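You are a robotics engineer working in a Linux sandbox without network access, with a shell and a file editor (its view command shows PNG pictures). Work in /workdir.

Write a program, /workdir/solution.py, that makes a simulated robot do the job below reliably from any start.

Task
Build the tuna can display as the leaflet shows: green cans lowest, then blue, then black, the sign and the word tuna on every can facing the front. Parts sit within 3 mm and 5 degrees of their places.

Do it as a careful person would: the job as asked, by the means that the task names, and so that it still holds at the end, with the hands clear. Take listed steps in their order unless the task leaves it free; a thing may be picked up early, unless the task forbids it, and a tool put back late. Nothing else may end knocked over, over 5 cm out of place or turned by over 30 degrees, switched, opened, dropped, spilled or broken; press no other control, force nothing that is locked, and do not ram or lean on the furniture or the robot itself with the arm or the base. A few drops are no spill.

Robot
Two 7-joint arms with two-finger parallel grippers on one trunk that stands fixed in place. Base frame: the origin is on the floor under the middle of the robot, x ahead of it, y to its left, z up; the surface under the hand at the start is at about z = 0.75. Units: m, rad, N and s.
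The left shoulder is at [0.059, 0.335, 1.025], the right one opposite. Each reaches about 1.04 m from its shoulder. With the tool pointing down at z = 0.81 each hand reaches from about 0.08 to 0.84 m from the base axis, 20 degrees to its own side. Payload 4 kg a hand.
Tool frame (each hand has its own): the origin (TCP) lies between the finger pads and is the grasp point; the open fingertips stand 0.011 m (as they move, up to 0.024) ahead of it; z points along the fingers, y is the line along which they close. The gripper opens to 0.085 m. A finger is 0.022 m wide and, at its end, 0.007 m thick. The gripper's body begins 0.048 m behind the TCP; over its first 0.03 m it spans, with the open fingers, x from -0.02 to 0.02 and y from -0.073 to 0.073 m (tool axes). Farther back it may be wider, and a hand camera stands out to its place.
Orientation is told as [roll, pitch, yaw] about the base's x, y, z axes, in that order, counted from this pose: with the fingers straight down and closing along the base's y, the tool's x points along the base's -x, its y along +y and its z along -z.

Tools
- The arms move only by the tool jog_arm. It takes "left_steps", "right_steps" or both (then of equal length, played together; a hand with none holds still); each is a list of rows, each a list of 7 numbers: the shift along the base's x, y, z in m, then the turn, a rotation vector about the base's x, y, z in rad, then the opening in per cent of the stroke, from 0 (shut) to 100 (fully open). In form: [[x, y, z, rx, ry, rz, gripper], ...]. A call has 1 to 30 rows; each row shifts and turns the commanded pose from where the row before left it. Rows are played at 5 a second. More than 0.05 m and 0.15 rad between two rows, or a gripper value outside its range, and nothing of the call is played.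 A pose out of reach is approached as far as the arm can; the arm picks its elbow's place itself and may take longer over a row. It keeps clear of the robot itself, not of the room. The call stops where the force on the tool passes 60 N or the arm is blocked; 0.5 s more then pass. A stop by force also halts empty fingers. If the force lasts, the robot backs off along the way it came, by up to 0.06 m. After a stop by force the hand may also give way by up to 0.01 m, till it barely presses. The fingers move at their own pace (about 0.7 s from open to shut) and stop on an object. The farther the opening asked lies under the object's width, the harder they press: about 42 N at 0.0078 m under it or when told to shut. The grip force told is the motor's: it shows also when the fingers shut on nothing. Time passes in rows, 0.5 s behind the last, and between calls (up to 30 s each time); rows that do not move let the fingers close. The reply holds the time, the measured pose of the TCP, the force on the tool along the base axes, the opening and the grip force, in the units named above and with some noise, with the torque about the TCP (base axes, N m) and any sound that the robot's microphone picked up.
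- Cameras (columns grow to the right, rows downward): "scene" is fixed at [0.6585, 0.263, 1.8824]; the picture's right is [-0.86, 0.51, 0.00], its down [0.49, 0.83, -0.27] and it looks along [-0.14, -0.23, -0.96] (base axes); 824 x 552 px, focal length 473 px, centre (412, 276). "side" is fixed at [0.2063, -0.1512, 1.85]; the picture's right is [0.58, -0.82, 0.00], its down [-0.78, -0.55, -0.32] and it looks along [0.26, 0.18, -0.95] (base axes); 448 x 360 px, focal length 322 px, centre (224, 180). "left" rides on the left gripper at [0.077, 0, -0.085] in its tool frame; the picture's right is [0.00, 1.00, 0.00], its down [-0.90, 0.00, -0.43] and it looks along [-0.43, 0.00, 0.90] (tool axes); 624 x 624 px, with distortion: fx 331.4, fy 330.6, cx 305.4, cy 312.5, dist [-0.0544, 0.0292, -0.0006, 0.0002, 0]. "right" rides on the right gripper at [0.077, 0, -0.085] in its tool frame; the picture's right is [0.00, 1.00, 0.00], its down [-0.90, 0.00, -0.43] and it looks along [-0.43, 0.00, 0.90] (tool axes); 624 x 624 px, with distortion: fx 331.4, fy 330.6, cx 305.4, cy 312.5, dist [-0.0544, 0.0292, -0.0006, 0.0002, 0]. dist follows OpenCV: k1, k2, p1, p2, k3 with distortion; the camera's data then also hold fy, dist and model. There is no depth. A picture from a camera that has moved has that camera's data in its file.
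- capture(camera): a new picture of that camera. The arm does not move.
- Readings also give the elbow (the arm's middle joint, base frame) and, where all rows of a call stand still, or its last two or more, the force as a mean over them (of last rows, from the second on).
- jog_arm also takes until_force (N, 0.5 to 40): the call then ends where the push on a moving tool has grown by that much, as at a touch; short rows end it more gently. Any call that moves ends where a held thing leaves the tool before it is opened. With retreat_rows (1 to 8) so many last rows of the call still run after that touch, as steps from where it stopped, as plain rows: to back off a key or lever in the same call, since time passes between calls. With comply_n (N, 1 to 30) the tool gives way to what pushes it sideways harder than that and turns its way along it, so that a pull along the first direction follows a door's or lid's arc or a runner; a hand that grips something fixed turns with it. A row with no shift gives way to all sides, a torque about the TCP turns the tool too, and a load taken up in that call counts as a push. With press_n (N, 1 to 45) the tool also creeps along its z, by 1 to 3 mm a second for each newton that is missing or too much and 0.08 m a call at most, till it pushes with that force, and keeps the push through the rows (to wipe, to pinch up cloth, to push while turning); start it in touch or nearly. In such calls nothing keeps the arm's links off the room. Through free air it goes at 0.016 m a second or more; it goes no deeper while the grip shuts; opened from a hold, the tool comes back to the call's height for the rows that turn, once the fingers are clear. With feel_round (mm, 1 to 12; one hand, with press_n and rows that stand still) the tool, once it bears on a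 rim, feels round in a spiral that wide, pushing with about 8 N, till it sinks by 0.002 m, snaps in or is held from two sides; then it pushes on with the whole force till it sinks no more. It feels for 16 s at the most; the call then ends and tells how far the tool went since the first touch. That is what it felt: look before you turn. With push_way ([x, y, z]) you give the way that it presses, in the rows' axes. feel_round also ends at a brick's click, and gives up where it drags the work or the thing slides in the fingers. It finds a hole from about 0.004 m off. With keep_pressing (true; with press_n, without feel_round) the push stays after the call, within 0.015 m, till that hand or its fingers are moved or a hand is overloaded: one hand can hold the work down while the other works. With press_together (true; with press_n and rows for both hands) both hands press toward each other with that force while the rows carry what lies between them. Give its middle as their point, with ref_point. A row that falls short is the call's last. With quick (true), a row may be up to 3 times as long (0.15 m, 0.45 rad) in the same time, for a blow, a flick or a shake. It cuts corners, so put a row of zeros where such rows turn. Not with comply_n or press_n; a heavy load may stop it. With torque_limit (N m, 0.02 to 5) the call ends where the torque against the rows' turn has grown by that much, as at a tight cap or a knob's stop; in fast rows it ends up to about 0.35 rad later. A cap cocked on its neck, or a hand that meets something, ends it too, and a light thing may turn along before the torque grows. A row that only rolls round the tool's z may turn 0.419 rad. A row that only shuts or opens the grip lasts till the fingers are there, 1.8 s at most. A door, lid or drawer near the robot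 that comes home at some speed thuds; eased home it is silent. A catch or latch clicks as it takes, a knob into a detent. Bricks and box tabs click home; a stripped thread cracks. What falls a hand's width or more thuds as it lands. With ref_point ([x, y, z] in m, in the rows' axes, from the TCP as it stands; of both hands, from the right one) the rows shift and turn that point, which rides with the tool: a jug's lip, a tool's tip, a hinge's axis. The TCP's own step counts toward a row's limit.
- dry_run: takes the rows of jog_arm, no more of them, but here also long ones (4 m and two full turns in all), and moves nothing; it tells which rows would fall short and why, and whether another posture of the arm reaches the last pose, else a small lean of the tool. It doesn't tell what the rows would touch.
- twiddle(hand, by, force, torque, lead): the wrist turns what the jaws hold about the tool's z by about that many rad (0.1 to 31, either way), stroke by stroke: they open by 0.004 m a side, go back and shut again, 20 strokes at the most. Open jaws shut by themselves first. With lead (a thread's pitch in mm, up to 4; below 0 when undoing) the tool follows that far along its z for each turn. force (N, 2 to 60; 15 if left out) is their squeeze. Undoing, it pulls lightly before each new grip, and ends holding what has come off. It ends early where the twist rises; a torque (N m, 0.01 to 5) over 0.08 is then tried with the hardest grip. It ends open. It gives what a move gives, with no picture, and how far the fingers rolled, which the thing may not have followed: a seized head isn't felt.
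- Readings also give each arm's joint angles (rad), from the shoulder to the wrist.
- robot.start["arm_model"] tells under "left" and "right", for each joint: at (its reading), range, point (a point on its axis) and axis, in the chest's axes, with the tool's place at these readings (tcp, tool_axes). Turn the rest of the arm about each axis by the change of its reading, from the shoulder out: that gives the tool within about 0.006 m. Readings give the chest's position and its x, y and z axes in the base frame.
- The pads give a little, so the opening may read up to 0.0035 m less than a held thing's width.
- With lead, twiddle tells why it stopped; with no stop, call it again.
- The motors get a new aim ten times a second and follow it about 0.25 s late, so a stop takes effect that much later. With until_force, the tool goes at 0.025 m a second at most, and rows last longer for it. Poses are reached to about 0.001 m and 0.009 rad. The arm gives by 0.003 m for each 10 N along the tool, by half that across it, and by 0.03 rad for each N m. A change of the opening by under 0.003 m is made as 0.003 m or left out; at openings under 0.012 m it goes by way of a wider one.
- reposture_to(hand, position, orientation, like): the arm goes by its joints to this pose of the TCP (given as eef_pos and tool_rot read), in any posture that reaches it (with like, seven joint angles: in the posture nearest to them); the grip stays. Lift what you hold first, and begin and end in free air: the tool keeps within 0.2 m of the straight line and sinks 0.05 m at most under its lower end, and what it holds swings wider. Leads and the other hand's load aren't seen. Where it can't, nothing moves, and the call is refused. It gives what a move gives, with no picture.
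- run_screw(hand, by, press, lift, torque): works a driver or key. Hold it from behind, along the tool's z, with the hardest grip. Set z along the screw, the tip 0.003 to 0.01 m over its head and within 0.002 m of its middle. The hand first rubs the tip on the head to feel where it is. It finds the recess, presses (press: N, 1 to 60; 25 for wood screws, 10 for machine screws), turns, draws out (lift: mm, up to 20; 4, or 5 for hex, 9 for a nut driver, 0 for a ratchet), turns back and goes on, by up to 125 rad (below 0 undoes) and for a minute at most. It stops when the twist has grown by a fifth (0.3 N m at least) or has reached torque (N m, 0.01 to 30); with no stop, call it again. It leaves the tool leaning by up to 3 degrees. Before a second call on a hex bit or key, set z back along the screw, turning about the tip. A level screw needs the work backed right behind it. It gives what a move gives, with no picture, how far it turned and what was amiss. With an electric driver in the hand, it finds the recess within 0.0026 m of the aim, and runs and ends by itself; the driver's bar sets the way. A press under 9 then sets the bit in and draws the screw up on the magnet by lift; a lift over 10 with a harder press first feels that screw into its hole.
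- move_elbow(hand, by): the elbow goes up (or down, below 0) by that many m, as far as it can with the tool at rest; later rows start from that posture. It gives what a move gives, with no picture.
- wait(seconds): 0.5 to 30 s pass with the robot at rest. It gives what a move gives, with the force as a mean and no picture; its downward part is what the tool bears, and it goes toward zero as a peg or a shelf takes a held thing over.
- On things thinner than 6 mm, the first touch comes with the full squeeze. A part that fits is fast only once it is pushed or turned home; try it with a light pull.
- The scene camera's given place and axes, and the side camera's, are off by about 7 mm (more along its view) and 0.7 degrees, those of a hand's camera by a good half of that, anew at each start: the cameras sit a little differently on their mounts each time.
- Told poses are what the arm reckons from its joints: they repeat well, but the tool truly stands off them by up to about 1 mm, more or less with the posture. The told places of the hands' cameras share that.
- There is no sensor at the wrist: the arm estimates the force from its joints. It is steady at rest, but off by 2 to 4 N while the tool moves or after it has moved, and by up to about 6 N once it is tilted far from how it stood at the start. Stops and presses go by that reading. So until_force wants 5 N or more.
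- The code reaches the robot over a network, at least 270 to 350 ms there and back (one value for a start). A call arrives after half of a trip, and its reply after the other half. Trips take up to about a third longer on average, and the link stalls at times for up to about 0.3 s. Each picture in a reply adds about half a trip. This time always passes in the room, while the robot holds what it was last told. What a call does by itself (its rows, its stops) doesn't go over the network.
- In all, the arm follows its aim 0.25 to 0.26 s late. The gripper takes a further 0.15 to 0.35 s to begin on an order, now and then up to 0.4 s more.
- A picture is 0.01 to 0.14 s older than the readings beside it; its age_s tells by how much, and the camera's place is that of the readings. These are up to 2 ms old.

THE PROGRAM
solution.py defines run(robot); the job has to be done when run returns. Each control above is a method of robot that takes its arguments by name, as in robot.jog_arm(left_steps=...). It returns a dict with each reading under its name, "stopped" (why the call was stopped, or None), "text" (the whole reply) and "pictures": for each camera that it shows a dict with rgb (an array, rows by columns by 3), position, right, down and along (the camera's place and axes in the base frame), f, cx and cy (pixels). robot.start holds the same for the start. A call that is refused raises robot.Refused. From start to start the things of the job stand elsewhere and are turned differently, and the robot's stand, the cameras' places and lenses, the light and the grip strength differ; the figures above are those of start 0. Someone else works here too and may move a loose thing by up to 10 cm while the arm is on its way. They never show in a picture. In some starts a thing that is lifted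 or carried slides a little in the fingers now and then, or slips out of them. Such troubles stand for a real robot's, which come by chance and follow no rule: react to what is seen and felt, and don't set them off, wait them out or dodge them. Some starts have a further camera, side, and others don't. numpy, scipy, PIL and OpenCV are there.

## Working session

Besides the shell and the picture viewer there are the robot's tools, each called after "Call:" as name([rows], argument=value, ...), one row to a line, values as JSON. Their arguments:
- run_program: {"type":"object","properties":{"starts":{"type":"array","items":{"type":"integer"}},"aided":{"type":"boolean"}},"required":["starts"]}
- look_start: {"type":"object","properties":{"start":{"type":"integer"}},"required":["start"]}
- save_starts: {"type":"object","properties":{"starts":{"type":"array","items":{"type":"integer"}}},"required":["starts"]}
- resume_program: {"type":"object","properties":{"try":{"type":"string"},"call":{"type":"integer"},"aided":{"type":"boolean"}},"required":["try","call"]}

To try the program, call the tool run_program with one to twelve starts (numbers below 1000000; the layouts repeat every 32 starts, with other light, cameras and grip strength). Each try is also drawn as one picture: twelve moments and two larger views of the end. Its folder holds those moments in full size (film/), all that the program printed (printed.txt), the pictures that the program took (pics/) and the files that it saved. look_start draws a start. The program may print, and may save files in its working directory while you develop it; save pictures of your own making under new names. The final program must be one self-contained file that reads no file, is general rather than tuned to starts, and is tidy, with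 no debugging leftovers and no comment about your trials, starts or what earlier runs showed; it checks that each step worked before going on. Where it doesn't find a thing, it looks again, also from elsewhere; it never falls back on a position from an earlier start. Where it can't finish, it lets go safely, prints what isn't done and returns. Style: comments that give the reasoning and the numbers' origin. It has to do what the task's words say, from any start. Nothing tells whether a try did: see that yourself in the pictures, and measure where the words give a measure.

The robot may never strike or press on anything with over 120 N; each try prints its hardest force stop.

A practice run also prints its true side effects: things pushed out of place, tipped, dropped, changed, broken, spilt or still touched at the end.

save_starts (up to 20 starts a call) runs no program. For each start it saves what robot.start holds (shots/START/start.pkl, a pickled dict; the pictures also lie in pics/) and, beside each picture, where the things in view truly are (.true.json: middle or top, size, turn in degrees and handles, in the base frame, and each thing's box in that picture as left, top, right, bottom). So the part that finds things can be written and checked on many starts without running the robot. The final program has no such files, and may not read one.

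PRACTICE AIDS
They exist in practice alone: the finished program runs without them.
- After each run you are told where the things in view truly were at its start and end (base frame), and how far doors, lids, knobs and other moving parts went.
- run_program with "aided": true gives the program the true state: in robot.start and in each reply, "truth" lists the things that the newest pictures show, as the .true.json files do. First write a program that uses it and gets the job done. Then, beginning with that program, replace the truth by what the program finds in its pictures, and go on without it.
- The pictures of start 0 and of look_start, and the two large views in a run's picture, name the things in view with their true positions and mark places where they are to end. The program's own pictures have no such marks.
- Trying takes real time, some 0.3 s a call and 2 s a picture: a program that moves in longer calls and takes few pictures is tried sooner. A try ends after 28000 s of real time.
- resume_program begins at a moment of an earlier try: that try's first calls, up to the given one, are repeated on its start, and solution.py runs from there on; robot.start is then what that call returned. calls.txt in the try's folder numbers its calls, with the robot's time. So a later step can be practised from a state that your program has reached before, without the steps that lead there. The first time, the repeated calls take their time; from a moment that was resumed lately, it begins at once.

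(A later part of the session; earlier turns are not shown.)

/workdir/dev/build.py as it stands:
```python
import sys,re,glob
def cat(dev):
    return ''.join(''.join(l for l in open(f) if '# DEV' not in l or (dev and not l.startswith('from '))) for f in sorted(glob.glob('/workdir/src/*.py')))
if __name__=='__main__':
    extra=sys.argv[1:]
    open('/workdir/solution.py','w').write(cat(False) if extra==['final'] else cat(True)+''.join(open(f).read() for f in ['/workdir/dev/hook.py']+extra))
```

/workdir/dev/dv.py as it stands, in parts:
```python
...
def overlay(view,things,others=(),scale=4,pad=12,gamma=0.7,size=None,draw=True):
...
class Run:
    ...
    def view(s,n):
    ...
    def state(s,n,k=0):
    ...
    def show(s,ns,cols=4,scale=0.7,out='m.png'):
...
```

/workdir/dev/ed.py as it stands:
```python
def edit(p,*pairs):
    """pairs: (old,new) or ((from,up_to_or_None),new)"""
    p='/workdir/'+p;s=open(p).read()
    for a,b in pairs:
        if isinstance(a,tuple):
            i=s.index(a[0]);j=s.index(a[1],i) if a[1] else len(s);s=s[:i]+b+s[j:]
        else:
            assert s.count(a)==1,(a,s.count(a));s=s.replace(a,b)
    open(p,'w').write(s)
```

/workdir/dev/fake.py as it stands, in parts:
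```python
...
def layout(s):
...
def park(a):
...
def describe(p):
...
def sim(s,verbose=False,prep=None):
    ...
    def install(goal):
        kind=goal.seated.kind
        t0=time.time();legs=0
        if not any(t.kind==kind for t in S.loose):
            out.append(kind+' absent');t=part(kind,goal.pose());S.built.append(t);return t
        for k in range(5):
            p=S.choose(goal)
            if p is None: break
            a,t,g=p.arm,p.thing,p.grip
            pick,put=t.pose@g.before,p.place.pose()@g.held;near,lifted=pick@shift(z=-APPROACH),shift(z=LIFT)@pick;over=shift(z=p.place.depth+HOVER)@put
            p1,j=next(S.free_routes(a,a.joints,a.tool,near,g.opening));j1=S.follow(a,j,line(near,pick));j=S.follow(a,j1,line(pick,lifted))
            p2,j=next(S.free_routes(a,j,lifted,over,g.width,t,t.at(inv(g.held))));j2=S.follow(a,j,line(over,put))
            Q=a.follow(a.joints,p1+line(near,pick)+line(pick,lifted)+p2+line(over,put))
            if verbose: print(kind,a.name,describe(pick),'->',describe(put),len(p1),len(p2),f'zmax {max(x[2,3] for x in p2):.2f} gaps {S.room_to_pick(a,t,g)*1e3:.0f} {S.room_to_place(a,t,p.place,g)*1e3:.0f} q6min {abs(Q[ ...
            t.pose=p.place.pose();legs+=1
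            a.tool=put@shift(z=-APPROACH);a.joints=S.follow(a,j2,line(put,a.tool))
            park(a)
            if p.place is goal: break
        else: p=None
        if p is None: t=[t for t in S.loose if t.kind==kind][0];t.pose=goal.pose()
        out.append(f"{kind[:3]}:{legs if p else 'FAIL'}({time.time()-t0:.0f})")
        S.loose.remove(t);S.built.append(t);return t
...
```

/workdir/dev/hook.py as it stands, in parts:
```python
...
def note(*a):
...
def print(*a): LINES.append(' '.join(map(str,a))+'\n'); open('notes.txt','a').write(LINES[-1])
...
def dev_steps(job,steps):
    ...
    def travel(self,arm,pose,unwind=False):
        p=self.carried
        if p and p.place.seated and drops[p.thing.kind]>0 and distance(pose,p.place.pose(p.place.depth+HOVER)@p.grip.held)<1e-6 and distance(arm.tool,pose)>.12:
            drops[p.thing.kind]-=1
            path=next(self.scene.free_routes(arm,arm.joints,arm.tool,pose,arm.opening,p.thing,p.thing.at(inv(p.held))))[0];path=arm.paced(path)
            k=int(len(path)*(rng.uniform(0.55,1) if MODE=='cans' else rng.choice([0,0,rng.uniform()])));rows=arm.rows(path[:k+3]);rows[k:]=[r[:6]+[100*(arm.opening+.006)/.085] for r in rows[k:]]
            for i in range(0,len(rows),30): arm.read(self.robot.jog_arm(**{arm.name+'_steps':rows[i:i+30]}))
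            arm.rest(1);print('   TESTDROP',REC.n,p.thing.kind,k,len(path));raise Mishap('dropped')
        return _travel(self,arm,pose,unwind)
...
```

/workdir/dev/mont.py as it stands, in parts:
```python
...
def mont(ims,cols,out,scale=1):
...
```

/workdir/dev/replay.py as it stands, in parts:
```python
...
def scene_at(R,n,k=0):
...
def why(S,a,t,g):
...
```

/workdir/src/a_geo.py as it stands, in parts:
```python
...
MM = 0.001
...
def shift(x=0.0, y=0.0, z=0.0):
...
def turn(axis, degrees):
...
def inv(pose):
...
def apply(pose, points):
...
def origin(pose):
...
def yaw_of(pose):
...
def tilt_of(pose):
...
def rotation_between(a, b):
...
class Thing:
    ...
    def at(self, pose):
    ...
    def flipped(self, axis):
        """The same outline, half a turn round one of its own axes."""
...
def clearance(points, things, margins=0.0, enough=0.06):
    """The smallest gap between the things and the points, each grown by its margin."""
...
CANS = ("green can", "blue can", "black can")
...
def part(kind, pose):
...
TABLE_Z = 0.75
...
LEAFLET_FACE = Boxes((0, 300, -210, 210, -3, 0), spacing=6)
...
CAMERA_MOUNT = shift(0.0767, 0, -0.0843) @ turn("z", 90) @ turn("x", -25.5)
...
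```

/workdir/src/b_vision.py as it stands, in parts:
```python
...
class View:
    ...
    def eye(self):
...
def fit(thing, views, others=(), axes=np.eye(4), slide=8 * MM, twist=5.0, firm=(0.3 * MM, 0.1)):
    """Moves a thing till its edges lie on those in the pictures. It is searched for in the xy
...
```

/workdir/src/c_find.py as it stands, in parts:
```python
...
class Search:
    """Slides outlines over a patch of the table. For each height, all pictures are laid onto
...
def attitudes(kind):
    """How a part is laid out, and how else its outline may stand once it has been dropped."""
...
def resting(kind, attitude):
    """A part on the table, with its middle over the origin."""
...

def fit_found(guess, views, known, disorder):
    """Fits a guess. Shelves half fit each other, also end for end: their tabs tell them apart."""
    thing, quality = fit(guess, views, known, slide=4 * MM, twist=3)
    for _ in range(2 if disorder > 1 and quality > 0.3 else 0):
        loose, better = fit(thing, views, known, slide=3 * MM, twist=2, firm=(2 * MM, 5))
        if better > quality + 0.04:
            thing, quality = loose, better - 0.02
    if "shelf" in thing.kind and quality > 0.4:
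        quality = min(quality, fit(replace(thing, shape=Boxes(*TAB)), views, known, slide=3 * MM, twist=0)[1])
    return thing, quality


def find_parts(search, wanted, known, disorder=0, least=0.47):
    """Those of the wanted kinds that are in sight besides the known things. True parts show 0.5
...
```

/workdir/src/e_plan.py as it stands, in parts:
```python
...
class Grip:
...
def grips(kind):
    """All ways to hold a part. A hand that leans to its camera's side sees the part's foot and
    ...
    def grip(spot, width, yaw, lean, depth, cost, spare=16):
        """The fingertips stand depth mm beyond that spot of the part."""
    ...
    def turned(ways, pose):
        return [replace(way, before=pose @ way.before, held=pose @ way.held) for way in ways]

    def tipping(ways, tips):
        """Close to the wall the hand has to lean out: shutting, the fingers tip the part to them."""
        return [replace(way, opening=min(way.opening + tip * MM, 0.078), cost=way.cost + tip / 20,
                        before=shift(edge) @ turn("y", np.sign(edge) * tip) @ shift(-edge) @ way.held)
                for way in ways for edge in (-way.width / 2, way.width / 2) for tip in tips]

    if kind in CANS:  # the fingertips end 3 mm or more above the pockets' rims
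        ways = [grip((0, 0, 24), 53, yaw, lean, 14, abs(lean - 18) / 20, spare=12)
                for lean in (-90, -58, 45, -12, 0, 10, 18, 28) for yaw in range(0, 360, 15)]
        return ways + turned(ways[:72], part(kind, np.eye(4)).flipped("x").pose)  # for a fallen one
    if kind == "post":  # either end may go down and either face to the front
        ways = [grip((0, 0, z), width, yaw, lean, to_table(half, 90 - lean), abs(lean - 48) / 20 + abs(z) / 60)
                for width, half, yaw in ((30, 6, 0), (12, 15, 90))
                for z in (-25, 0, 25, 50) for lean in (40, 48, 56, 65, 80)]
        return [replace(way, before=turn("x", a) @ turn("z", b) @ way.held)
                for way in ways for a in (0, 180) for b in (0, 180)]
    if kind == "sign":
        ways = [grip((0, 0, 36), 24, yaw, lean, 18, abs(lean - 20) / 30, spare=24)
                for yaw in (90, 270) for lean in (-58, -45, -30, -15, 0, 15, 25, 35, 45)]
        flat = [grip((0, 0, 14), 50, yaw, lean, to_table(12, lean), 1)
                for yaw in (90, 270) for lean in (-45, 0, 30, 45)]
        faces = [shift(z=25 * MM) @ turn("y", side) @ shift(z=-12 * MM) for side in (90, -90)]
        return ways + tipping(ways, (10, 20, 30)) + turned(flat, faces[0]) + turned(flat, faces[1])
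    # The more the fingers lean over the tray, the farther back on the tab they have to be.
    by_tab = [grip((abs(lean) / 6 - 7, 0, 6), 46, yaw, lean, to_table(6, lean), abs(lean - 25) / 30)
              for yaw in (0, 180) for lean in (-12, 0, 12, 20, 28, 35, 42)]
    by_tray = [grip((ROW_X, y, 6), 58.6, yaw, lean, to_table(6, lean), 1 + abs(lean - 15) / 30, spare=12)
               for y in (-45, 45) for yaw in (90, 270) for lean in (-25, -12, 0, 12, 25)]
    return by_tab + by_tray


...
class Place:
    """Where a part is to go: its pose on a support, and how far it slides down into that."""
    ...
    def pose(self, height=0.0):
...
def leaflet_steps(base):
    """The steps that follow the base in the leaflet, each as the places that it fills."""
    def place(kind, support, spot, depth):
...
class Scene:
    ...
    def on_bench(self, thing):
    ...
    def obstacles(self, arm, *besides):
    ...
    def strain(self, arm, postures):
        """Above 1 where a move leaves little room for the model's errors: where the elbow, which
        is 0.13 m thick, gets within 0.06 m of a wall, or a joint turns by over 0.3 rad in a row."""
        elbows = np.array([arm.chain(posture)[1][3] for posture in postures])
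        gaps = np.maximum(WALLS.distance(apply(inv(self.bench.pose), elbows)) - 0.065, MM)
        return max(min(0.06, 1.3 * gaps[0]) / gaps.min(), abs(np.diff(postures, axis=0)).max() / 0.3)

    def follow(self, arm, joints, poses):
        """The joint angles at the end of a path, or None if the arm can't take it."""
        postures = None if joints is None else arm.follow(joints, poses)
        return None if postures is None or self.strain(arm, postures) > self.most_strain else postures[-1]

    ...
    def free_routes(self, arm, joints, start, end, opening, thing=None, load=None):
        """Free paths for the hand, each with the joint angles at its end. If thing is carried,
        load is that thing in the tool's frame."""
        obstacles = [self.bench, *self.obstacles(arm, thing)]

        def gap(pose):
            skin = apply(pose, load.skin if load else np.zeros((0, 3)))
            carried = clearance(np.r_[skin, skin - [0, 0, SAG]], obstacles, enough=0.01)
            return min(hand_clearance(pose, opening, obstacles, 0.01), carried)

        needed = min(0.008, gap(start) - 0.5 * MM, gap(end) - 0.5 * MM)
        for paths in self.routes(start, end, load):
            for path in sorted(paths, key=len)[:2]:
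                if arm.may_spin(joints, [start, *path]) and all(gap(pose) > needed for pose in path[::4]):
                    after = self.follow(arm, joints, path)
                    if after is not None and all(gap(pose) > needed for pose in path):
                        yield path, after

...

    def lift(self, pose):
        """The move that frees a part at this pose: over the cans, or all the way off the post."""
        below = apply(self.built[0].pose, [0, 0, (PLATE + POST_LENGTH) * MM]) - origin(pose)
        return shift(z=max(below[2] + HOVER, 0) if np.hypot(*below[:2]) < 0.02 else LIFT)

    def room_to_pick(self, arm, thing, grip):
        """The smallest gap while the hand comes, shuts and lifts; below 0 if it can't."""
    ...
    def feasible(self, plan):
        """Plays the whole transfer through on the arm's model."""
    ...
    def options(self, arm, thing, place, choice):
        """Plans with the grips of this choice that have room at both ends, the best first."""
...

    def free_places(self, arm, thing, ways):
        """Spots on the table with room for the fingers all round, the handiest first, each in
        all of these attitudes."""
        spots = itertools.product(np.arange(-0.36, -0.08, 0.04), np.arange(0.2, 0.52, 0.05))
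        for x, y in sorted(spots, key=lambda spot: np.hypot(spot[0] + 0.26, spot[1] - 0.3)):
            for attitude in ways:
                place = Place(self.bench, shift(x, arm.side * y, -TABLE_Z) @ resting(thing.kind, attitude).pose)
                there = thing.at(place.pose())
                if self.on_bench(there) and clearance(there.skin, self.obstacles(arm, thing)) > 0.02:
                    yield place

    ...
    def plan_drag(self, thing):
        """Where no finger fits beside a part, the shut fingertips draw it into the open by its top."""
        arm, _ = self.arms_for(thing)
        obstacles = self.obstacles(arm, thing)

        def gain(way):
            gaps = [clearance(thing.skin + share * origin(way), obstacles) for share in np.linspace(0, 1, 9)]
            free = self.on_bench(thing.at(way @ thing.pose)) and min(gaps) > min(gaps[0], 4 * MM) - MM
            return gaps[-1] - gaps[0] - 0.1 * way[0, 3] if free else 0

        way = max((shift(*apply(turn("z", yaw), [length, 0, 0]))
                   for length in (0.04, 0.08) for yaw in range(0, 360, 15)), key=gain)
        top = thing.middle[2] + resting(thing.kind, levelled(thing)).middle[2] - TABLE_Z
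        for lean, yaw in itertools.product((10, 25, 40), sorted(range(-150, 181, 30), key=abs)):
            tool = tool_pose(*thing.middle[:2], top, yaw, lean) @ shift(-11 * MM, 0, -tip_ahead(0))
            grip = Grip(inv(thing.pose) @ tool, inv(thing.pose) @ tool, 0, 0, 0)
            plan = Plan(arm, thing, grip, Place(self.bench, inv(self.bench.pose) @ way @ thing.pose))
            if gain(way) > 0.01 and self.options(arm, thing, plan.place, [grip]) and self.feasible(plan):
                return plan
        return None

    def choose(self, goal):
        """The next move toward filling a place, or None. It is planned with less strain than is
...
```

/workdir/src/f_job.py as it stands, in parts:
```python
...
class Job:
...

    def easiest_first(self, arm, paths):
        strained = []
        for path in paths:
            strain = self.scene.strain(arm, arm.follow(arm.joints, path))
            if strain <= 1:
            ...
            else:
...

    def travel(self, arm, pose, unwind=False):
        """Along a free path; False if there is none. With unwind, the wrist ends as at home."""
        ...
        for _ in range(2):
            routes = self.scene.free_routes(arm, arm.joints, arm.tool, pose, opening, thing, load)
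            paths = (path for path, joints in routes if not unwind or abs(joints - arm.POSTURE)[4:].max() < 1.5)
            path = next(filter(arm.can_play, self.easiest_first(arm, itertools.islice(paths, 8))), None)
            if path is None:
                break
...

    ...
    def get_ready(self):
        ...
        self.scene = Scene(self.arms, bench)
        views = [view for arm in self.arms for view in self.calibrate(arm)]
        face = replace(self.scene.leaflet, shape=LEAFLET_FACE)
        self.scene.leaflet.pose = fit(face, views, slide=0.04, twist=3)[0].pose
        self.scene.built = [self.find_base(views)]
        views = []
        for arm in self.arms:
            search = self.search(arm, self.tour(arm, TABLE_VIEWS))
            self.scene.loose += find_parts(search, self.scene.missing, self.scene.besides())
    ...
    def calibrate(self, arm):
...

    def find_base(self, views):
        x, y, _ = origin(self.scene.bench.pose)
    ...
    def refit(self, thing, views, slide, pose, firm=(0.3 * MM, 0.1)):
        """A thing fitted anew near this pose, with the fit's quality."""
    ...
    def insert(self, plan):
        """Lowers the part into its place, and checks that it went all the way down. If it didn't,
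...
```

```bash
cd /workdir && python3 - <<'E'
import sys; sys.path.insert(0,'dev')
from ed import edit
edit('src/e_plan.py',
('''        """Free paths for the hand, each with the joint angles at its end. If thing is carried,
        load is that thing in the tool's frame."""''','''        """Free paths for the hand, each with its strain. If thing is carried, load is that thing
        in the tool's frame."""'''),
(("                    after = self.follow(arm, joints, path)","    def lift("),'''                    strain = self.strain(arm, arm.follow(joints, path))
                    if strain < self.most_strain and all(gap(pose) > needed for pose in path):
                        yield strain, path

    def best_routes(self, *trip):
        """Up to eight free paths, the strained ones last."""
        strained = []
        for strain, path in itertools.islice(self.free_routes(*trip), 8):
            if strain <= 1:
                yield path
            else:
                strained.append((strain + 0.05 * len(strained), path))
        yield from (path for _, path in sorted(strained, key=lambda pair: pair[0]))

    def arrive(self, arm, joints, *trip):
        """The joint angles after the best free path, or None."""
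        path = None if joints is None else next(self.best_routes(arm, joints, *trip), None)
        return None if path is None else arm.follow(joints, path)[-1]

'''),
('''in a row."""
        elbows''','''in a row."""
        if postures is None:
            return np.inf
        elbows'''),
("return None if postures is None or self.strain(arm, postures) > self.most_strain else postures[-1]","return postures[-1] if self.strain(arm, postures) < self.most_strain else None"))
edit('src/f_job.py',
(("    def easiest_first(","    def travel("),""),
(("            routes = self.scene.free_routes(arm, arm.joints","            if path is None"),'''            paths = (path for path in self.scene.best_routes(arm, arm.joints, arm.tool, pose, opening, thing, load)
                     if not unwind or abs(arm.follow(arm.joints, path)[-1] - arm.POSTURE)[4:].max() < 1.5)
            path = next(filter(arm.can_play, paths), None)
'''))
edit('dev/hook.py',("next(self.scene.free_routes(arm,arm.joints,arm.tool,pose,arm.opening,p.thing,p.thing.at(inv(p.held))))[0]","next(self.scene.best_routes(arm,arm.joints,arm.tool,pose,arm.opening,p.thing,p.thing.at(inv(p.held))))"))
edit('dev/fake.py',("p1,j=next(S.free_routes(a,a.joints,a.tool,near,g.opening));","p1=next(S.best_routes(a,a.joints,a.tool,near,g.opening));j=a.follow(a.joints,p1)[-1];"),
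("p2,j=next(S.free_routes(a,j,lifted,over,g.width,t,t.at(inv(g.held))));","p2=next(S.best_routes(a,j,lifted,over,g.width,t,t.at(inv(g.held))));j=a.follow(j,p2)[-1];"))
E
cd dev; (OMP_NUM_THREADS=1 python3 fake.py 4 5 6 7 12 > f1.out 2>&1 &) ; cat > t.py <<'E'
from replay import *
for name,n in(('014_start9',799),('014_start9',835),('014_start37',1241)):
    R=Run(name);S=scene_at(R,n)
    goal=leaflet_steps(S.built[0])[-1][0];t=S.loose[0]
    print(name,n,t.middle,t.pose[2,:3])
    for k in range(6):
        for a in S.arms: park(a)
        t0=time.time();p=S.choose(goal)
        if not p: print('  none',time.time()-t0);break
        print('  ',p.arm.name,p.grip.width,describe(t.pose@p.grip.before),'->',describe(p.place.pose()@p.grip.held),t.at(p.place.pose()).middle,p.place.pose()[2,:3],round(time.time()-t0))
        t.pose=p.place.pose()
        if p.place is goal: break
R=Run('014_start37');last=761
V=[R.view(n) for n in [n for n in R.pics if n<=last][-4:]];st=R.state(last);x,y,_=origin(st.bench)
search=Search(V,(x-.44,x+.02),(y-.62,y+.15),2*MM,[st.leaflet]);known=[st.leaflet]+st.built;want=['black can']*2+['sign']
for dis,least in((0,.62),(1,.62),(2,.47)):
    t0=time.time();F=find_parts(search,want,known,dis,least);known+=F
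    for f in F: want.remove(f.kind)
    print(dis,round(time.time()-t0),[(f.kind,f.middle*1000//1,round(tilt_of(f.pose)),round(yaw_of(f.pose))) for f in F],[(t.kind[:4],round(float(q),2),round(tilt_of(t.pose))) for t,q in sorted(find_parts.fits,key=lambda p:-p[1])[:8]])
print([(t['name'],t['centre'],t['tilt'],t['yaw']+90) for t in V[0].truth if 'sign' in t['name'] or 'pepper' in t['name']])
E
OMP_NUM_THREADS=1 python3 t.py; cat f1.out
```

```text
014_start9 799 [ 0.85 -0.22  0.76] [ 1.  0. -0.]
   right 0 yaw-0 lean25@180 -> yaw-0 lean25@180 [ 0.78 -0.24  0.76] [ 1.  0. -0.] 1
  none 0.8462121486663818
014_start9 835 [ 0.89 -0.21  0.76] [1. 0. 0.]
   right 0 yaw-0 lean25@-180 -> yaw-0 lean25@-180 [ 0.81 -0.23  0.76] [1. 0. 0.] 1
  none 0.845426082611084
014_start37 1241 [ 0.65 -0.18  0.77] [ 0. -0. -1.]
   right 0 yaw-0 lean10@180 -> yaw-0 lean10@180 [ 0.59 -0.24  0.77] [ 0. -0. -1.] 0
  none 0.7298071384429932
0 3 [] [('gree', 0.57, 0), ('sign', 0.45, 0), ('sign', 0.44, 0), ('gree', 0.37, 0), ('sign', 0.33, 0), ('sign', 0.33, 0), ('sign', 0.32, 0), ('sign', 0.3, 0)]
1 11 [] [('sign', 0.66, 90), ('gree', 0.57, 0), ('sign', 0.56, 90), ('sign', 0.49, 90), ('sign', 0.45, 0), ('sign', 0.44, 0), ('gree', 0.43, 90), ('gree', 0.43, 90)]
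2 108 [('sign', array([ 833., -350.,  776.]), 7, 1), ('black can', array([ 575., -145.,  770.]), 7, 0)] [('sign', 0.69, 131), ('sign', 0.69, 87), ('sign', 0.66, 90), ('sign', 0.65, 7), ('sign', 0.65, 1), ('gree', 0.62, 7), ('gree', 0.57, 0), ('sign', 0.57, 90)]
[('small hot pepper can', [0.537, -0.017, 0.873], 0, 8.0), ('small hot pepper can', [0.575, -0.141, 0.776], 17, 4.0), ('display sign', [0.834, -0.347, 0.775], 0, 1.0)]
4 pos:1(5) gre:1(5) gre:1(2) gre:1(3) gre:1(4) lon:2(9) blu:1(4) blu:1(3) blu:1(5) sho:1(1) bla:1(4) bla:1(2) sig:1(2)
5 pos:1(6) gre:1(5) gre:1(2) gre:1(6) gre:1(3) lon:1(1) blu:1(5) blu:1(3) blu:1(4) sho:1(1) bla:1(4) bla:1(2) sig:1(2)
```

```bash
cd /workdir && python3 - <<'E'
import re,glob,numpy as np
np.set_printoptions(precision=1,suppress=True)
for d in sorted(glob.glob('runs/01[34]*')):
    E={'left':[],'right':[]};h=None;c=[]
    for l in open(d+'/notes.txt'):
        if ' PLAN ' in l: h='left' if ' left ' in l else 'right'
        if 'calibrated' in l: c.append(l.split()[-1])
        m=re.search(r' pick \S+ .*? err\[(.*?)\]',l)
        if m: E[h].append(list(map(float,m[1].split())))
    if E['left']: print(d[5:],c,*[f'{h} {np.mean(e,0)} sd{np.std(e,0)}' for h,e in E.items() if e])
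E
cd dev; cat > t1.py <<'E'
from replay import *
R=Run('014_start37');last=761
V=[R.view(n) for n in [n for n in R.pics if n<=last][-4:]];st=R.state(last)
t=[t for t in V[0].T if t.kind=='sign'][0];ims=[]
for firm in((.3*MM,.1),(.9*MM,.1),(1.5*MM,.1)):
    f,q=fit(t,V,[st.leaflet],slide=4*MM,twist=3,firm=firm);print(q,(f.middle-t.middle)*1000,[round(float(fit(f,[v],[st.leaflet],slide=2*MM,twist=1)[1]),2) for v in V])
mont([overlay(v,[t],size=390) for v in V],4,'m.png',1)
E
python3 t1.py
```

```text
013_start10 ['0.21', '0.07'] left [1.1 0.2 1.6] sd[0.7 1.  0.3] right [ 1.  -0.   0.5] sd[0.3 0.4 0.2]
013_start11 ['0.16', '0.08'] left [-0.9 -0.6 -0.6] sd[0.4 0.8 0.1] right [-0.4 -0.4 -0.9] sd[0. 0. 0.]
013_start12 ['0.07', '0.08'] left [-0.1 -0.2  1.2] sd[0.2 0.4 0.3] right [ 0.5 -0.4  0.2] sd[0.3 0.5 0.3]
013_start13 ['0.09', '0.05'] left [-0.7 -0.8  0.3] sd[0.4 0.3 0.2] right [-0.3 -0.2 -0.7] sd[0.3 0.4 0.2]
013_start14 ['0.09', '0.07'] left [-0.3  1.1 -0.8] sd[0.4 0.8 0.2] right [ 0.2  0.4 -0.2] sd[0.4 0.4 0.2]
013_start15 ['0.10', '0.09'] left [ 0.8 -0.8 -0. ] sd[0.3 0.3 0.2] right [ 0.2 -0.1  0.4] sd[0.5 0.3 0.2]
013_start39 ['0.08', '0.10'] left [ 0.6 -1.3  0.8] sd[0.5 0.4 0.4] right [-0.1 -1.2 -0.9] sd[0.5 0.6 0.2]
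014_start10 ['0.21', '0.08'] left [1.1 0.2 1.7] sd[0.8 0.8 0.3] right [ 0.9 -0.2  0.8] sd[0.4 0.5 0.4]
014_start11 ['0.14', '0.08'] left [-1.1 -0.3 -1. ] sd[0.4 0.7 0.2] right [-0.3 -0.2 -0. ] sd[0.4 0.4 0.3]
014_start37 ['0.11', '0.10'] left [-0.4  0.6 -0. ] sd[0.2 0.5 0.3] right [-0.4 -0.4 -2.4] sd[0.4 1.  1.5]
014_start39 ['0.12', '0.07'] left [ 0.7 -1.5  0.1] sd[0.4 0.4 0.2] right [ 0.  -1.1 -1. ] sd[0.5 0.7 0.2]
014_start9 ['0.07', '0.07'] left [-0.6 -1.  -0.3] sd[0.4 0.2 0.3] right [-0.3  0.1 -0.2] sd[0.3 0.5 0.2]
0.65663934 [-2.44 -1.99 -0.19] [0.63, 0.6, 0.71, 0.77]
0.64672816 [ 1.17 -0.49 -1.27] [0.64, 0.6, 0.58, 0.77]
0.64918303 [ 1.82 -0.6  -1.86] [0.64, 0.55, 0.52, 0.77]
```

View /workdir/dev/m.png

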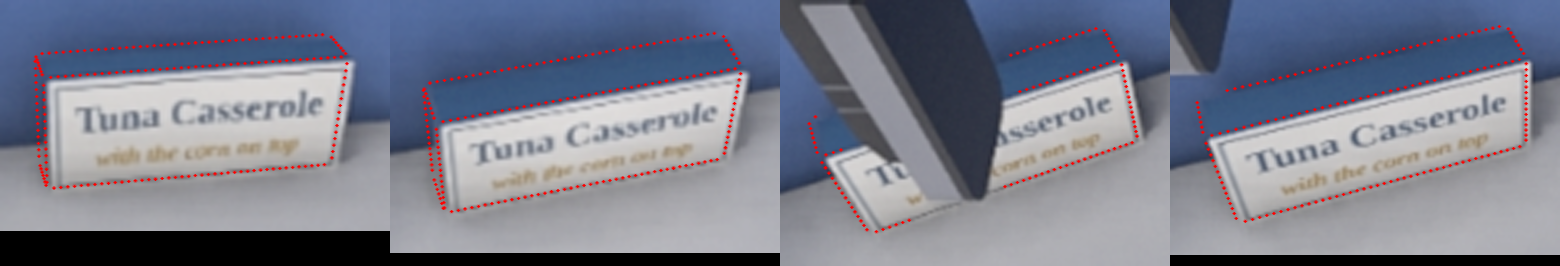

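```bash
cd /workdir && grep -h calibrated runs/014*/notes.txt | tr '\n' ';'; echo; grep " pick " runs/014_start37/notes.txt | cut -d' ' -f1,4- | tr '\n' ';'; cd dev; cat > t1.py <<'E'
from replay import *
for name in('014_start37','014_start9'):
    R=Run(name);e=[e for e in R.states if e[2]=='calibrated'];ns=[n for n in R.pics if e[0][1]<n<=e[1][1]]
    V=[R.view(n) for n in ns];st=R.state(ns[-1]);lf=[t for t in V[0].truth if t['name']=='leaflet'][0]
    print(name,ns,lf,origin(st.bench),origin(R.err['right'])*1000,np.degrees(rotation_between(np.eye(4),R.err['right'])))
    sheet=fit(replace(st.leaflet,shape=LEAFLET_FACE),V,slide=.04,twist=3)[0].pose
    print(origin(inv(st.leaflet.pose)@sheet)*1000)
    for drop in(None,0,1,2,3,4,5):
        err,sc=calibrate([v for i,v in enumerate(V) if i!=drop],sheet);print(drop,origin(err)*1000,np.degrees(rotation_between(np.eye(4),err)),round(sc*1000,3))
    if name[-1]=='7': R.show(ns,6,0.41)
E
python3 t1.py
```

```text
30/30 t55 calibrated 6 0.21;56/56 t91 calibrated 6 0.08;30/30 t42 calibrated 6 0.14;56/56 t78 calibrated 6 0.08;30/30 t43 calibrated 6 0.10;56/56 t81 calibrated 6 0.07;30/30 t40 calibrated 6 0.11;56/56 t74 calibrated 6 0.10;30/30 t41 calibrated 6 0.12;56/56 t78 calibrated 6 0.07;30/30 t39 calibrated 6 0.07;52/52 t72 calibrated 5 0.07;
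122/122 0.94 post err[-0.3 0.3 -1.6] -0.6d;160/160 0.94 post err[-0.4 -0.2 -1.5] -0.0d;211/211 0.78 green can err[-0.6 0.3 -0.3] 0.0d;241/241 0.72 green can err[-0.4 0.0 0.0] -1.0d;268/268 0.73 green can err[-0.4 0.3 -0.3] -1.0d;304/304 0.73 green can err[-0.1 0.8 -0.2] -0.0d;331/331 0.71 green can err[-0.8 0.2 0.1] -1.0d;379/379 0.81 long shelf err[-0.3 0.8 0.4] -0.2d;423/423 0.82 long shelf err[-0.2 1.7 0.3] -0.6d;482/482 0.70 blue can err[0.3 -1.0 -1.9] -0.0d;509/509 0.82 blue can err[-0.9 0.3 -2.2] 0.0d;540/540 0.73 blue can err[-0.9 0.0 -1.9] -1.0d;644/644 0.66 short shelf err[-0.7 0.5 -2.1] -0.7d;707/707 0.82 black can err[-0.8 -0.4 -2.0] -0.0d;734/734 0.72 black can err[-0.1 -0.5 -1.8] -0.0d;986/986 0.44 black can err[0.2 -3.5 -7.4] -7.0d tilt17;1030/1030 0.72 black can err[-0.4 -0.5 -2.2] -1.0d;1068/1068 0.74 black can err[-0.4 -0.0 -1.7] -1.0d;1112/1112 0.85 sign err[-0.3 -0.4 -2.6] -0.4d;1210/1210 0.92 sign err[-0.8 0.1 -2.4] -0.7d;014_start37 [36, 40, 44, 48, 52, 56] {'name': 'leaflet', 'centre': [0.769, 0.023, 0.883], 'size': [0.42, 0.193, 0.265], 'yaw': -90.0, 'tilt': 0, 'foot_top_z': [0.75, 1.015]} [0.86 0.02 0.75] [-2.29 -1.75 -6.22] [ 0.12 -0.44 -0.  ]
[ 2.87  5.92 -6.22]
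None [-2.29 -1.71 -6.25] [ 0.12 -0.44 -0.01] 0.097
0 [-1.11 -1.94 -5.78] [ 0.43 -0.58  0.24] 0.065
1 [-2.45 -1.09 -5.49] [ 0.18 -0.32 -0.31] 0.05
2 [-1.94 -1.94 -5.9 ] [ 0.13 -0.51  0.04] 0.068
3 [-2.09 -1.61 -6.81] [ 0.11 -0.5   0.02] 0.113
4 [-2.08 -0.32 -7.58] [ 0.23 -0.62  0.11] 0.105
5 [-2.26 -1.73 -6.24] [ 0.12 -0.45  0.  ] 0.093
014_start9 [36, 40, 44, 48, 52] {'name': 'leaflet', 'centre': [0.816, 0.11, 0.883], 'size': [0.42, 0.193, 0.265], 'yaw': -90.0, 'tilt': 0, 'foot_top_z': [0.75, 1.015]} [0.91 0.11 0.75] [ 3.42  2.01 -0.11] [ 0.52 -0.12  0.05]
[ 1.08  3.46 -1.85]
None [ 3.45  1.98 -0.12] [ 0.52 -0.13  0.04] 0.068
0 [0. 0. 0.] [0. 0. 0.] 1000.0
1 [3.23 2.47 0.12] [ 0.57 -0.05 -0.07] 0.061
2 [3.41 1.49 0.33] [ 0.46 -0.1  -0.03] 0.077
3 [ 2.8   1.43 -0.42] [ 0.34  0.08 -0.08] 0.084
4 [ 3.47  1.96 -0.07] [ 0.52 -0.13  0.05] 0.069
5 [ 3.45  1.98 -0.12] [ 0.52 -0.13  0.04] 0.068
```

View /workdir/dev/m.png

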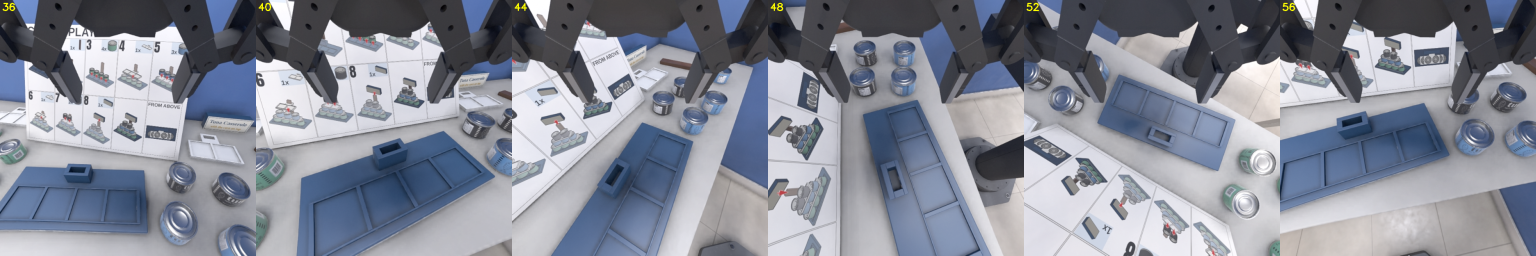

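```bash
cd /workdir/dev; cat > t1.py <<'E'
from replay import *
for name in '013_start12 013_start13 013_start14 013_start15 014_start10 014_start11 014_start37 014_start39 014_start9'.split():
    R=Run(name);e=[e for e in R.states if e[2]=='calibrated'];out=[]
    for a,b in((6,e[0][1]),(e[0][1],e[1][1])):
        V=[R.view(n) for n in R.pics if a<n<=b];t=[t for t in V[1].T if t.kind=='base'][0]
        f,q=fit(t,V,slide=4*MM,twist=2,firm=(2*MM,0.1));out+=[(f.middle-t.middle)*1000,round(float(q),2)]
    print(name,*out)
E
python3 t1.py; cat f1.out | tail -3
```

```text
013_start12 [0.05 0.37 0.78] 0.86 [ 1.31  0.53 -0.42] 0.79
013_start13 [-0.9  -0.29 -0.19] 0.85 [-0.07 -0.05 -1.05] 0.86
013_start14 [ 0.01  0.7  -0.87] 0.81 [-0.32  0.37 -0.61] 0.85
013_start15 [ 1.46 -0.94 -0.61] 0.85 [ 0.53 -0.15 -0.1 ] 0.85
014_start10 [-0.07 -0.1   1.65] 0.85 [0.5  0.25 0.12] 0.87
014_start11 [ 0.12 -0.29 -1.31] 0.78 [ 0.   -0.46 -0.55] 0.75
014_start37 [-0.17 -0.14 -0.54] 0.88 [ 0.47 -0.5  -2.17] 0.83
014_start39 [ 0.57 -1.55 -0.35] 0.8 [ 0.85 -1.67 -1.2 ] 0.85
014_start9 [-0.59 -1.36 -0.68] 0.82 [ 0.44 -0.59 -0.5 ] 0.83
6 pos:1(4) gre:1(4) gre:1(2) gre:1(6) gre:1(4) lon:1(1) blu:1(3) blu:1(3) blu:1(3) sho:2(3) bla:1(4) bla:1(3) sig:1(2)
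7 pos:1(3) gre:1(5) gre:1(1) gre:1(3) gre:1(3) lon:1(1) blu:1(3) blu:1(3) blu:1(3) sho:1(1) bla:1(4) bla:1(2) sig:1(2)
12 pos:1(3) gre:1(6) gre:1(2) gre:1(4) gre:1(2) lon:2(3) blu:1(3) blu:1(2) blu:1(2) sho:1(1) bla:1(3) bla:1(2) sig:2(4)
```

```bash
cd /workdir && python3 - <<'E'
import sys; sys.path.insert(0,'dev')
from ed import edit
edit('src/f_job.py',
("""        views = [view for arm in self.arms for view in self.calibrate(arm)]
        face = replace(self.scene.leaflet, shape=LEAFLET_FACE)
        self.scene.leaflet.pose = fit(face, views, slide=0.04, twist=3)[0].pose
        self.scene.built = [self.find_base(views)]
        views = []
        for arm in self.arms:
""","""        left, right = map(self.calibrate, self.arms)
        face = replace(self.scene.leaflet, shape=LEAFLET_FACE)
        self.scene.leaflet.pose = fit(face, left + right, slide=0.04, twist=3)[0].pose
        self.scene.built = [self.find_base(left + right)]
        views = []
        for arm, of_base in zip(self.arms, (left, right)):
            self.calibrate_height(arm, of_base)
"""),
("    def find_base(",'''    def calibrate_height(self, arm, views):
        """The leaflet tells least where the camera sits along the fingers. That shows in how high
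        the base seems to stand; a third of that is put down to the arm's own error."""
        base, _ = self.refit(self.scene.built[0], views, 4 * MM, self.scene.built[0].pose, (2 * MM, 0.1))
        along = shift(z=(base.pose[2, 3] - TABLE_Z) * 2 / 3)
        note("height", _, along)  # DEV
        arm.mount_error = inv(CAMERA_MOUNT) @ along @ CAMERA_MOUNT @ arm.mount_error

    def find_base('''))
edit('src/c_find.py',
(("def fit_found(",'    if "shelf" in thing.kind'),'''def fit_found(guess, views, known, disorder):
    """Fits a guess. One that may be leaning is rocked for as long as that makes it fit better.
    Shelves half fit each other, also end for end: their tabs tell them apart."""
    thing, quality = fit(guess, views, known, slide=7 * MM, twist=4)
    while disorder > 1 and quality > 0.42:
        middle = shift(*thing.middle)
        rocked = (thing.at(middle @ turn(axis, tilt) @ inv(middle) @ thing.pose) for axis in "xy" for tilt in (-6, 6))
        best = max((fit(way, views, known, slide=4 * MM, twist=2, firm=(3 * MM, 4)) for way in rocked),
                   key=lambda found: found[1])
        if best[1] < quality + 0.02:
            break
        thing, quality = best
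'''))
E
cd dev; cat > t.py <<'E'
from replay import *
R=Run('014_start37');last=761
R.err['right']=inv(CAMERA_MOUNT)@shift(z=-1.45*MM)@CAMERA_MOUNT@R.err['right']
V=[R.view(n) for n in [n for n in R.pics if n<=last][-4:]];st=R.state(last);x,y,_=origin(st.bench)
search=Search(V,(x-.44,x+.02),(y-.62,y+.15),2*MM,[st.leaflet]);known=[st.leaflet]+st.built;want=['black can']*2+['sign']
for dis,least in((0,.62),(1,.62),(2,.47)):
    t0=time.time();F=find_parts(search,want,known,dis,least);known+=F
    for f in F: want.remove(f.kind)
    print(dis,round(time.time()-t0),[(f.kind,f.middle*1000//1,round(tilt_of(f.pose)),round(yaw_of(f.pose))) for f in F],[(t.kind[:4],round(float(q),2),round(tilt_of(t.pose))) for t,q in sorted(find_parts.fits,key=lambda p:-p[1])[:8]])
E
cat > t1.py <<'E'
from replay import *
for name,n,mv in(('014_start9',799,(-.07,-.02)),('014_start37',1241,(-.06,-.06))):
    R=Run(name);S=scene_at(R,n);t=S.loose[0];t.pose=shift(*mv)@t.pose
    for a in S.arms: park(a)
    taking=[g for g in grips('sign') if S.room_to_pick(a,t,g)>=0];print([describe(t.pose@g.before) for g in taking])
    ways=[turn("z",-yaw)@turn("x",90)@turn("z",roll) for yaw in (20,-20,70,-70,115,-115,160,-160) for roll in(0,180)]
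    for p in itertools.islice(S.free_places(a,t,ways),16):
        for o in S.options(a,t,p,taking):
            t2=t.at(p.pose());S.loose=[t2]
            nxt=[describe(t2.pose@g.before) for g in grips('sign') if S.room_to_pick(a,t2,g)>=0];S.loose=[t]
            print(describe(t.pose@o.grip.before),'->',describe(p.pose()@o.grip.held),S.feasible(o),len(nxt),nxt[:3])
E
OMP_NUM_THREADS=1 python3 t.py & OMP_NUM_THREADS=1 python3 t1.py; wait
```

```text
[]
[]
0 4 [('sign', array([ 832., -350.,  774.]), 0, 1)] [('sign', 0.67, 0), ('gree', 0.56, 0), ('sign', 0.46, 0), ('sign', 0.42, 0), ('sign', 0.4, 0), ('gree', 0.39, 0), ('gree', 0.34, 0), ('sign', 0.33, 0)]
1 4 [] [('gree', 0.56, 0), ('gree', 0.43, 90), ('gree', 0.41, 90), ('gree', 0.38, 90), ('gree', 0.32, 90), ('gree', 0.31, 90), ('gree', 0.27, 90), ('gree', 0.18, 90)]
2 45 [('black can', array([ 576., -142.,  773.]), 16, 3)] [('gree', 0.71, 16), ('gree', 0.66, 6), ('gree', 0.65, 7), ('gree', 0.45, 95), ('gree', 0.44, 90), ('gree', 0.41, 90), ('gree', 0.4, 90), ('gree', 0.4, 41)]
```

```bash
cd /workdir/dev; cat tfall.py | head -30; cat > t2.py <<'E'
from replay import *
R=Run('014_start9');S=scene_at(R,799);t=S.loose[0];t.pose=shift(-.07,-.02)@t.pose
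for a in S.arms: park(a)
for g in grips('sign'):
    T=t.pose@g.before
    if T[2,2]<-.6: print(describe(T),why(S,a,t,g),S.room_to_pick(a,t,g))
E
python3 t2.py
```

```text
from fake import *
for s in map(int,sys.argv[1:]):
    rng=np.random.default_rng(s);info=[]
    def prep(S):
        for k,att in (('green can',turn('y',90)@turn('z',rng.uniform(0,360))),('blue can',turn('y',90)@turn('z',rng.uniform(0,360))),('black can',turn('y',180)),('sign',turn('y',rng.choice([90,-90]))),('post',turn('x',90))):
            t=[t for t in S.loose if t.kind==k][0];m=t.middle
            while True:
                t.pose=shift(*m[:2]+rng.uniform(-.05,.05,2)-[.06*(k=='sign'),0])@resting(k,turn('z',rng.uniform(0,360))@att).pose
                if clearance(t.skin,S.obstacles(S.arms[0],t))>.002: break
    sim(s,len(sys.argv)==2,prep)
yaw99 lean45@99 ['reach', 'leaflet-12.2', 'reach', 'leaflet-21.9', 'reach'] -1.0
yaw99 lean0@-96 ['reach', 'reach', 'reach'] -1.0
yaw99 lean30@-81 ['reach', 'reach', 'walls-27.6', 'reach'] -1.0
yaw99 lean45@-81 ['reach', 'walls-57.3', 'reach', 'walls-113.2', 'reach', 'walls-57.5'] -1.0
yaw-81 lean45@-81 ['reach', 'walls-57.3', 'reach', 'walls-113.2', 'reach', 'walls-57.5'] -1.0
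yaw-81 lean0@-96 ['reach', 'reach', 'reach'] -1.0
yaw-81 lean30@99 ['reach', 'leaflet-22.4', 'reach', 'reach', 'leaflet-3.5'] -1.0
yaw-81 lean45@99 ['reach', 'leaflet-42.7', 'reach', 'leaflet-21.9', 'reach', 'leaflet-19.4'] -1.0
```

```bash
cd /workdir && python3 - <<'E'
import sys; sys.path.insert(0,'dev')
from ed import edit
edit('src/e_plan.py',
("""        return ways + tipping(ways, (10, 20, 30)) + turned(flat, faces[0]) + turned(flat, faces[1])
""","""        fallen = turned(ways, upside_down) + turned(flat, faces[0]) + turned(flat, faces[1])
        return ways + tipping(ways, (10, 20, 30)) + fallen
"""),
("""    if kind in CANS:  # the fingertips""","""    upside_down = part(kind, np.eye(4)).flipped("x").pose
    if kind in CANS:  # the fingertips"""),
("""turned(ways[:72], part(kind, np.eye(4)).flipped("x").pose)  # for a fallen one""","turned(ways[:72], upside_down)  # the steep ones are for a fallen can"),
("            return gaps[-1] - gaps[0] - 0.1 * way[0, 3] if free else 0\n","""            nearer = self.unhandiness(thing.middle) - self.unhandiness(apply(way, thing.middle))
            return gaps[-1] - gaps[0] + 0.3 * nearer if free else 0
"""),
("np.linspace(0, 1, 9)]\n            free","np.linspace(0, 1, 12)]\n            free"),
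("for length in (0.04, 0.08) for yaw","for length in (0.04, 0.08, 0.14, 0.2) for yaw"),
(("    def free_places(","                there = thing"),'''    def unhandiness(self, point):
        """How far a point is from the middle of an arm's side, where the hand can lean all ways."""
        x, y, _ = apply(inv(self.bench.pose), point)
        return np.hypot(x + 0.26, abs(y) - 0.32)

    def free_places(self, arm, thing, ways):
        """Spots on the table with room for the fingers all round, the handiest first, each in
        all of these attitudes."""
        spots = itertools.product(np.arange(-0.36, -0.08, 0.04), arm.side * np.arange(0.2, 0.52, 0.05), [-TABLE_Z])
        for spot in sorted(spots, key=lambda spot: self.unhandiness(apply(self.bench.pose, spot))):
            for attitude in ways:
                place = Place(self.bench, shift(*spot) @ resting(thing.kind, attitude).pose)
'''))
E
cd dev; cat > tsign.py <<'E'
from replay import *
from multiprocessing import Pool
kind=sys.argv[1]
def one(seed):
    rng=np.random.default_rng(seed);S=layout(seed%16)
    for step in leaflet_steps(S.built[0]):
        for goal in step:
            if goal.seated.kind==kind and goal is step[-1]: break
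            S.built.append(goal.seated);S.loose.remove(next(t for t in S.loose if t.kind==goal.seated.kind))
        else: continue
        break
    t=next(t for t in S.loose if t.kind==kind);m=t.middle;b=S.built[0].middle
    att={'sign':[turn('y',90),turn('y',-90),turn('y',90),turn('y',-90),np.eye(4),turn('y',180)],'post':attitudes('post')}.get(kind,[turn('y',90)@turn('z',rng.uniform(0,360))]*3+[turn('y',180),np.eye(4)] if kind in CANS else [np.eye(4)]);att=att[rng.integers(len(att))]
    while True:
        s=rng.choice([0,rng.uniform()]);t.pose=shift(*(m+s*(b-m))[:2]+rng.uniform(-1,1,2)*(.03+.1*s))@resting(kind,turn('z',rng.uniform(-1,1)*(15+160*s if kind=='sign' else 180))@att).pose
        if clearance(t.skin,S.obstacles(S.arms[0],t))>.0 and S.on_bench(t): break
    out=[seed,((t.middle-origin(S.bench.pose))*1000)[:2].round(),t.pose[2,:3].round()];t0=time.time()
    for k in range(7):
        for a in S.arms: park(a)
        p=S.choose(goal)
        if not p: out.append('FAIL');break
        t.pose=p.place.pose();out.append(p.arm.name[0]+('drag' if not p.grip.width else str(round(tilt_of(t.pose)))))
        if p.place is goal: break
    else: out.append('LOOP')
    print(*out,round(time.time()-t0),flush=True)
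if __name__=='__main__':
    with Pool(2) as p: p.map(one,range(int(sys.argv[2]),int(sys.argv[3])),1)
E
OMP_NUM_THREADS=1 timeout 570 python3 tsign.py sign 0 24
```

```text
1 [ -46. -349.] [-1.  0.  0.] rdrag r90 r0 r0 4
2 [ -24. -350.] [-0.  0. -1.] rdrag r90 r0 r0 5
3 [ -31. -296.] [0. 0. 1.] r0 1
4 [ -18. -285.] [0. 0. 1.] rdrag r0 4
0 [-169. -276.] [-0.  0. -1.] r180 r90 r0 r0 15
5 [-205. -293.] [0. 0. 1.] r0 2
6 [ -65. -329.] [-1.  0.  0.] rdrag r90 r0 r0 4
8 [ -55. -320.] [0. 0. 1.] r0 2
9 [-229. -242.] [-1.  0.  0.] r90 r0 r0 5
10 [ -58. -289.] [0. 0. 1.] r0 3
11 [ -38. -337.] [-1.  0.  0.] rdrag r90 r0 r0 5
12 [ -64. -345.] [1. 0. 0.] rdrag r90 r0 r0 14
7 [ -57. -329.] [-0.  0. -1.] rdrag r90 r0 r0 60
14 [ -36. -332.] [-1.  0.  0.] rdrag r90 r0 r0 6
15 [ -84. -294.] [-0.  0. -1.] rdrag r90 r0 r0 4
16 [ -75. -281.] [1. 0. 0.] rdrag r90 r0 r0 14
17 [ -79. -308.] [0. 0. 1.] r0 2
18 [ -56. -351.] [-0.  0. -1.] rdrag r90 r0 r0 6
19 [ -63. -327.] [1. 0. 0.] rdrag r90 r0 r0 18
20 [ -53. -311.] [-0.  0. -1.] rdrag r90 r0 r0 61
21 [ -57. -344.] [1. 0. 0.] rdrag r90 r0 r0 19
22 [ -79. -331.] [0. 0. 1.] r0 3
23 [ -60. -301.] [-1.  0.  0.] rdrag r90 r0 r0 4
13 [ -64. -295.] [-0.  0. -1.] rdrag r180 r90 r0 r0 259
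```

```bash
cd /workdir/dev; (for k in "green can" "blue can" "black can" "long shelf" "short shelf" post; do echo $k; OMP_NUM_THREADS=1 timeout 900 python3 tsign.py "$k" 0 16; done > fall.out 2>&1 &); echo "MODE='sign'" > m_sign.py; echo "MODE='cans'" > m_cans.py; cd ..; sed -i '/sign_limit = 0.8 \* MM/d' src/f_job.py; python3 dev/build.py dev/m_sign.py; python3 -m pyflakes solution.py 2>&1 | head; sleep 420; cat dev/fall.out | awk '{ if ($0 ~ /^[a-z]/ || $0 ~ /FAIL|LOOP/ || $NF>60) print }'; wc -l dev/fall.out
```

```text
python3.13: No module named pyflakes
green can
blue can
14 [-305. -405.] [-0.  0. -1.] r180 r90 r0 r0 63
black can
long shelf
short shelf
post
102 dev/fall.out
```

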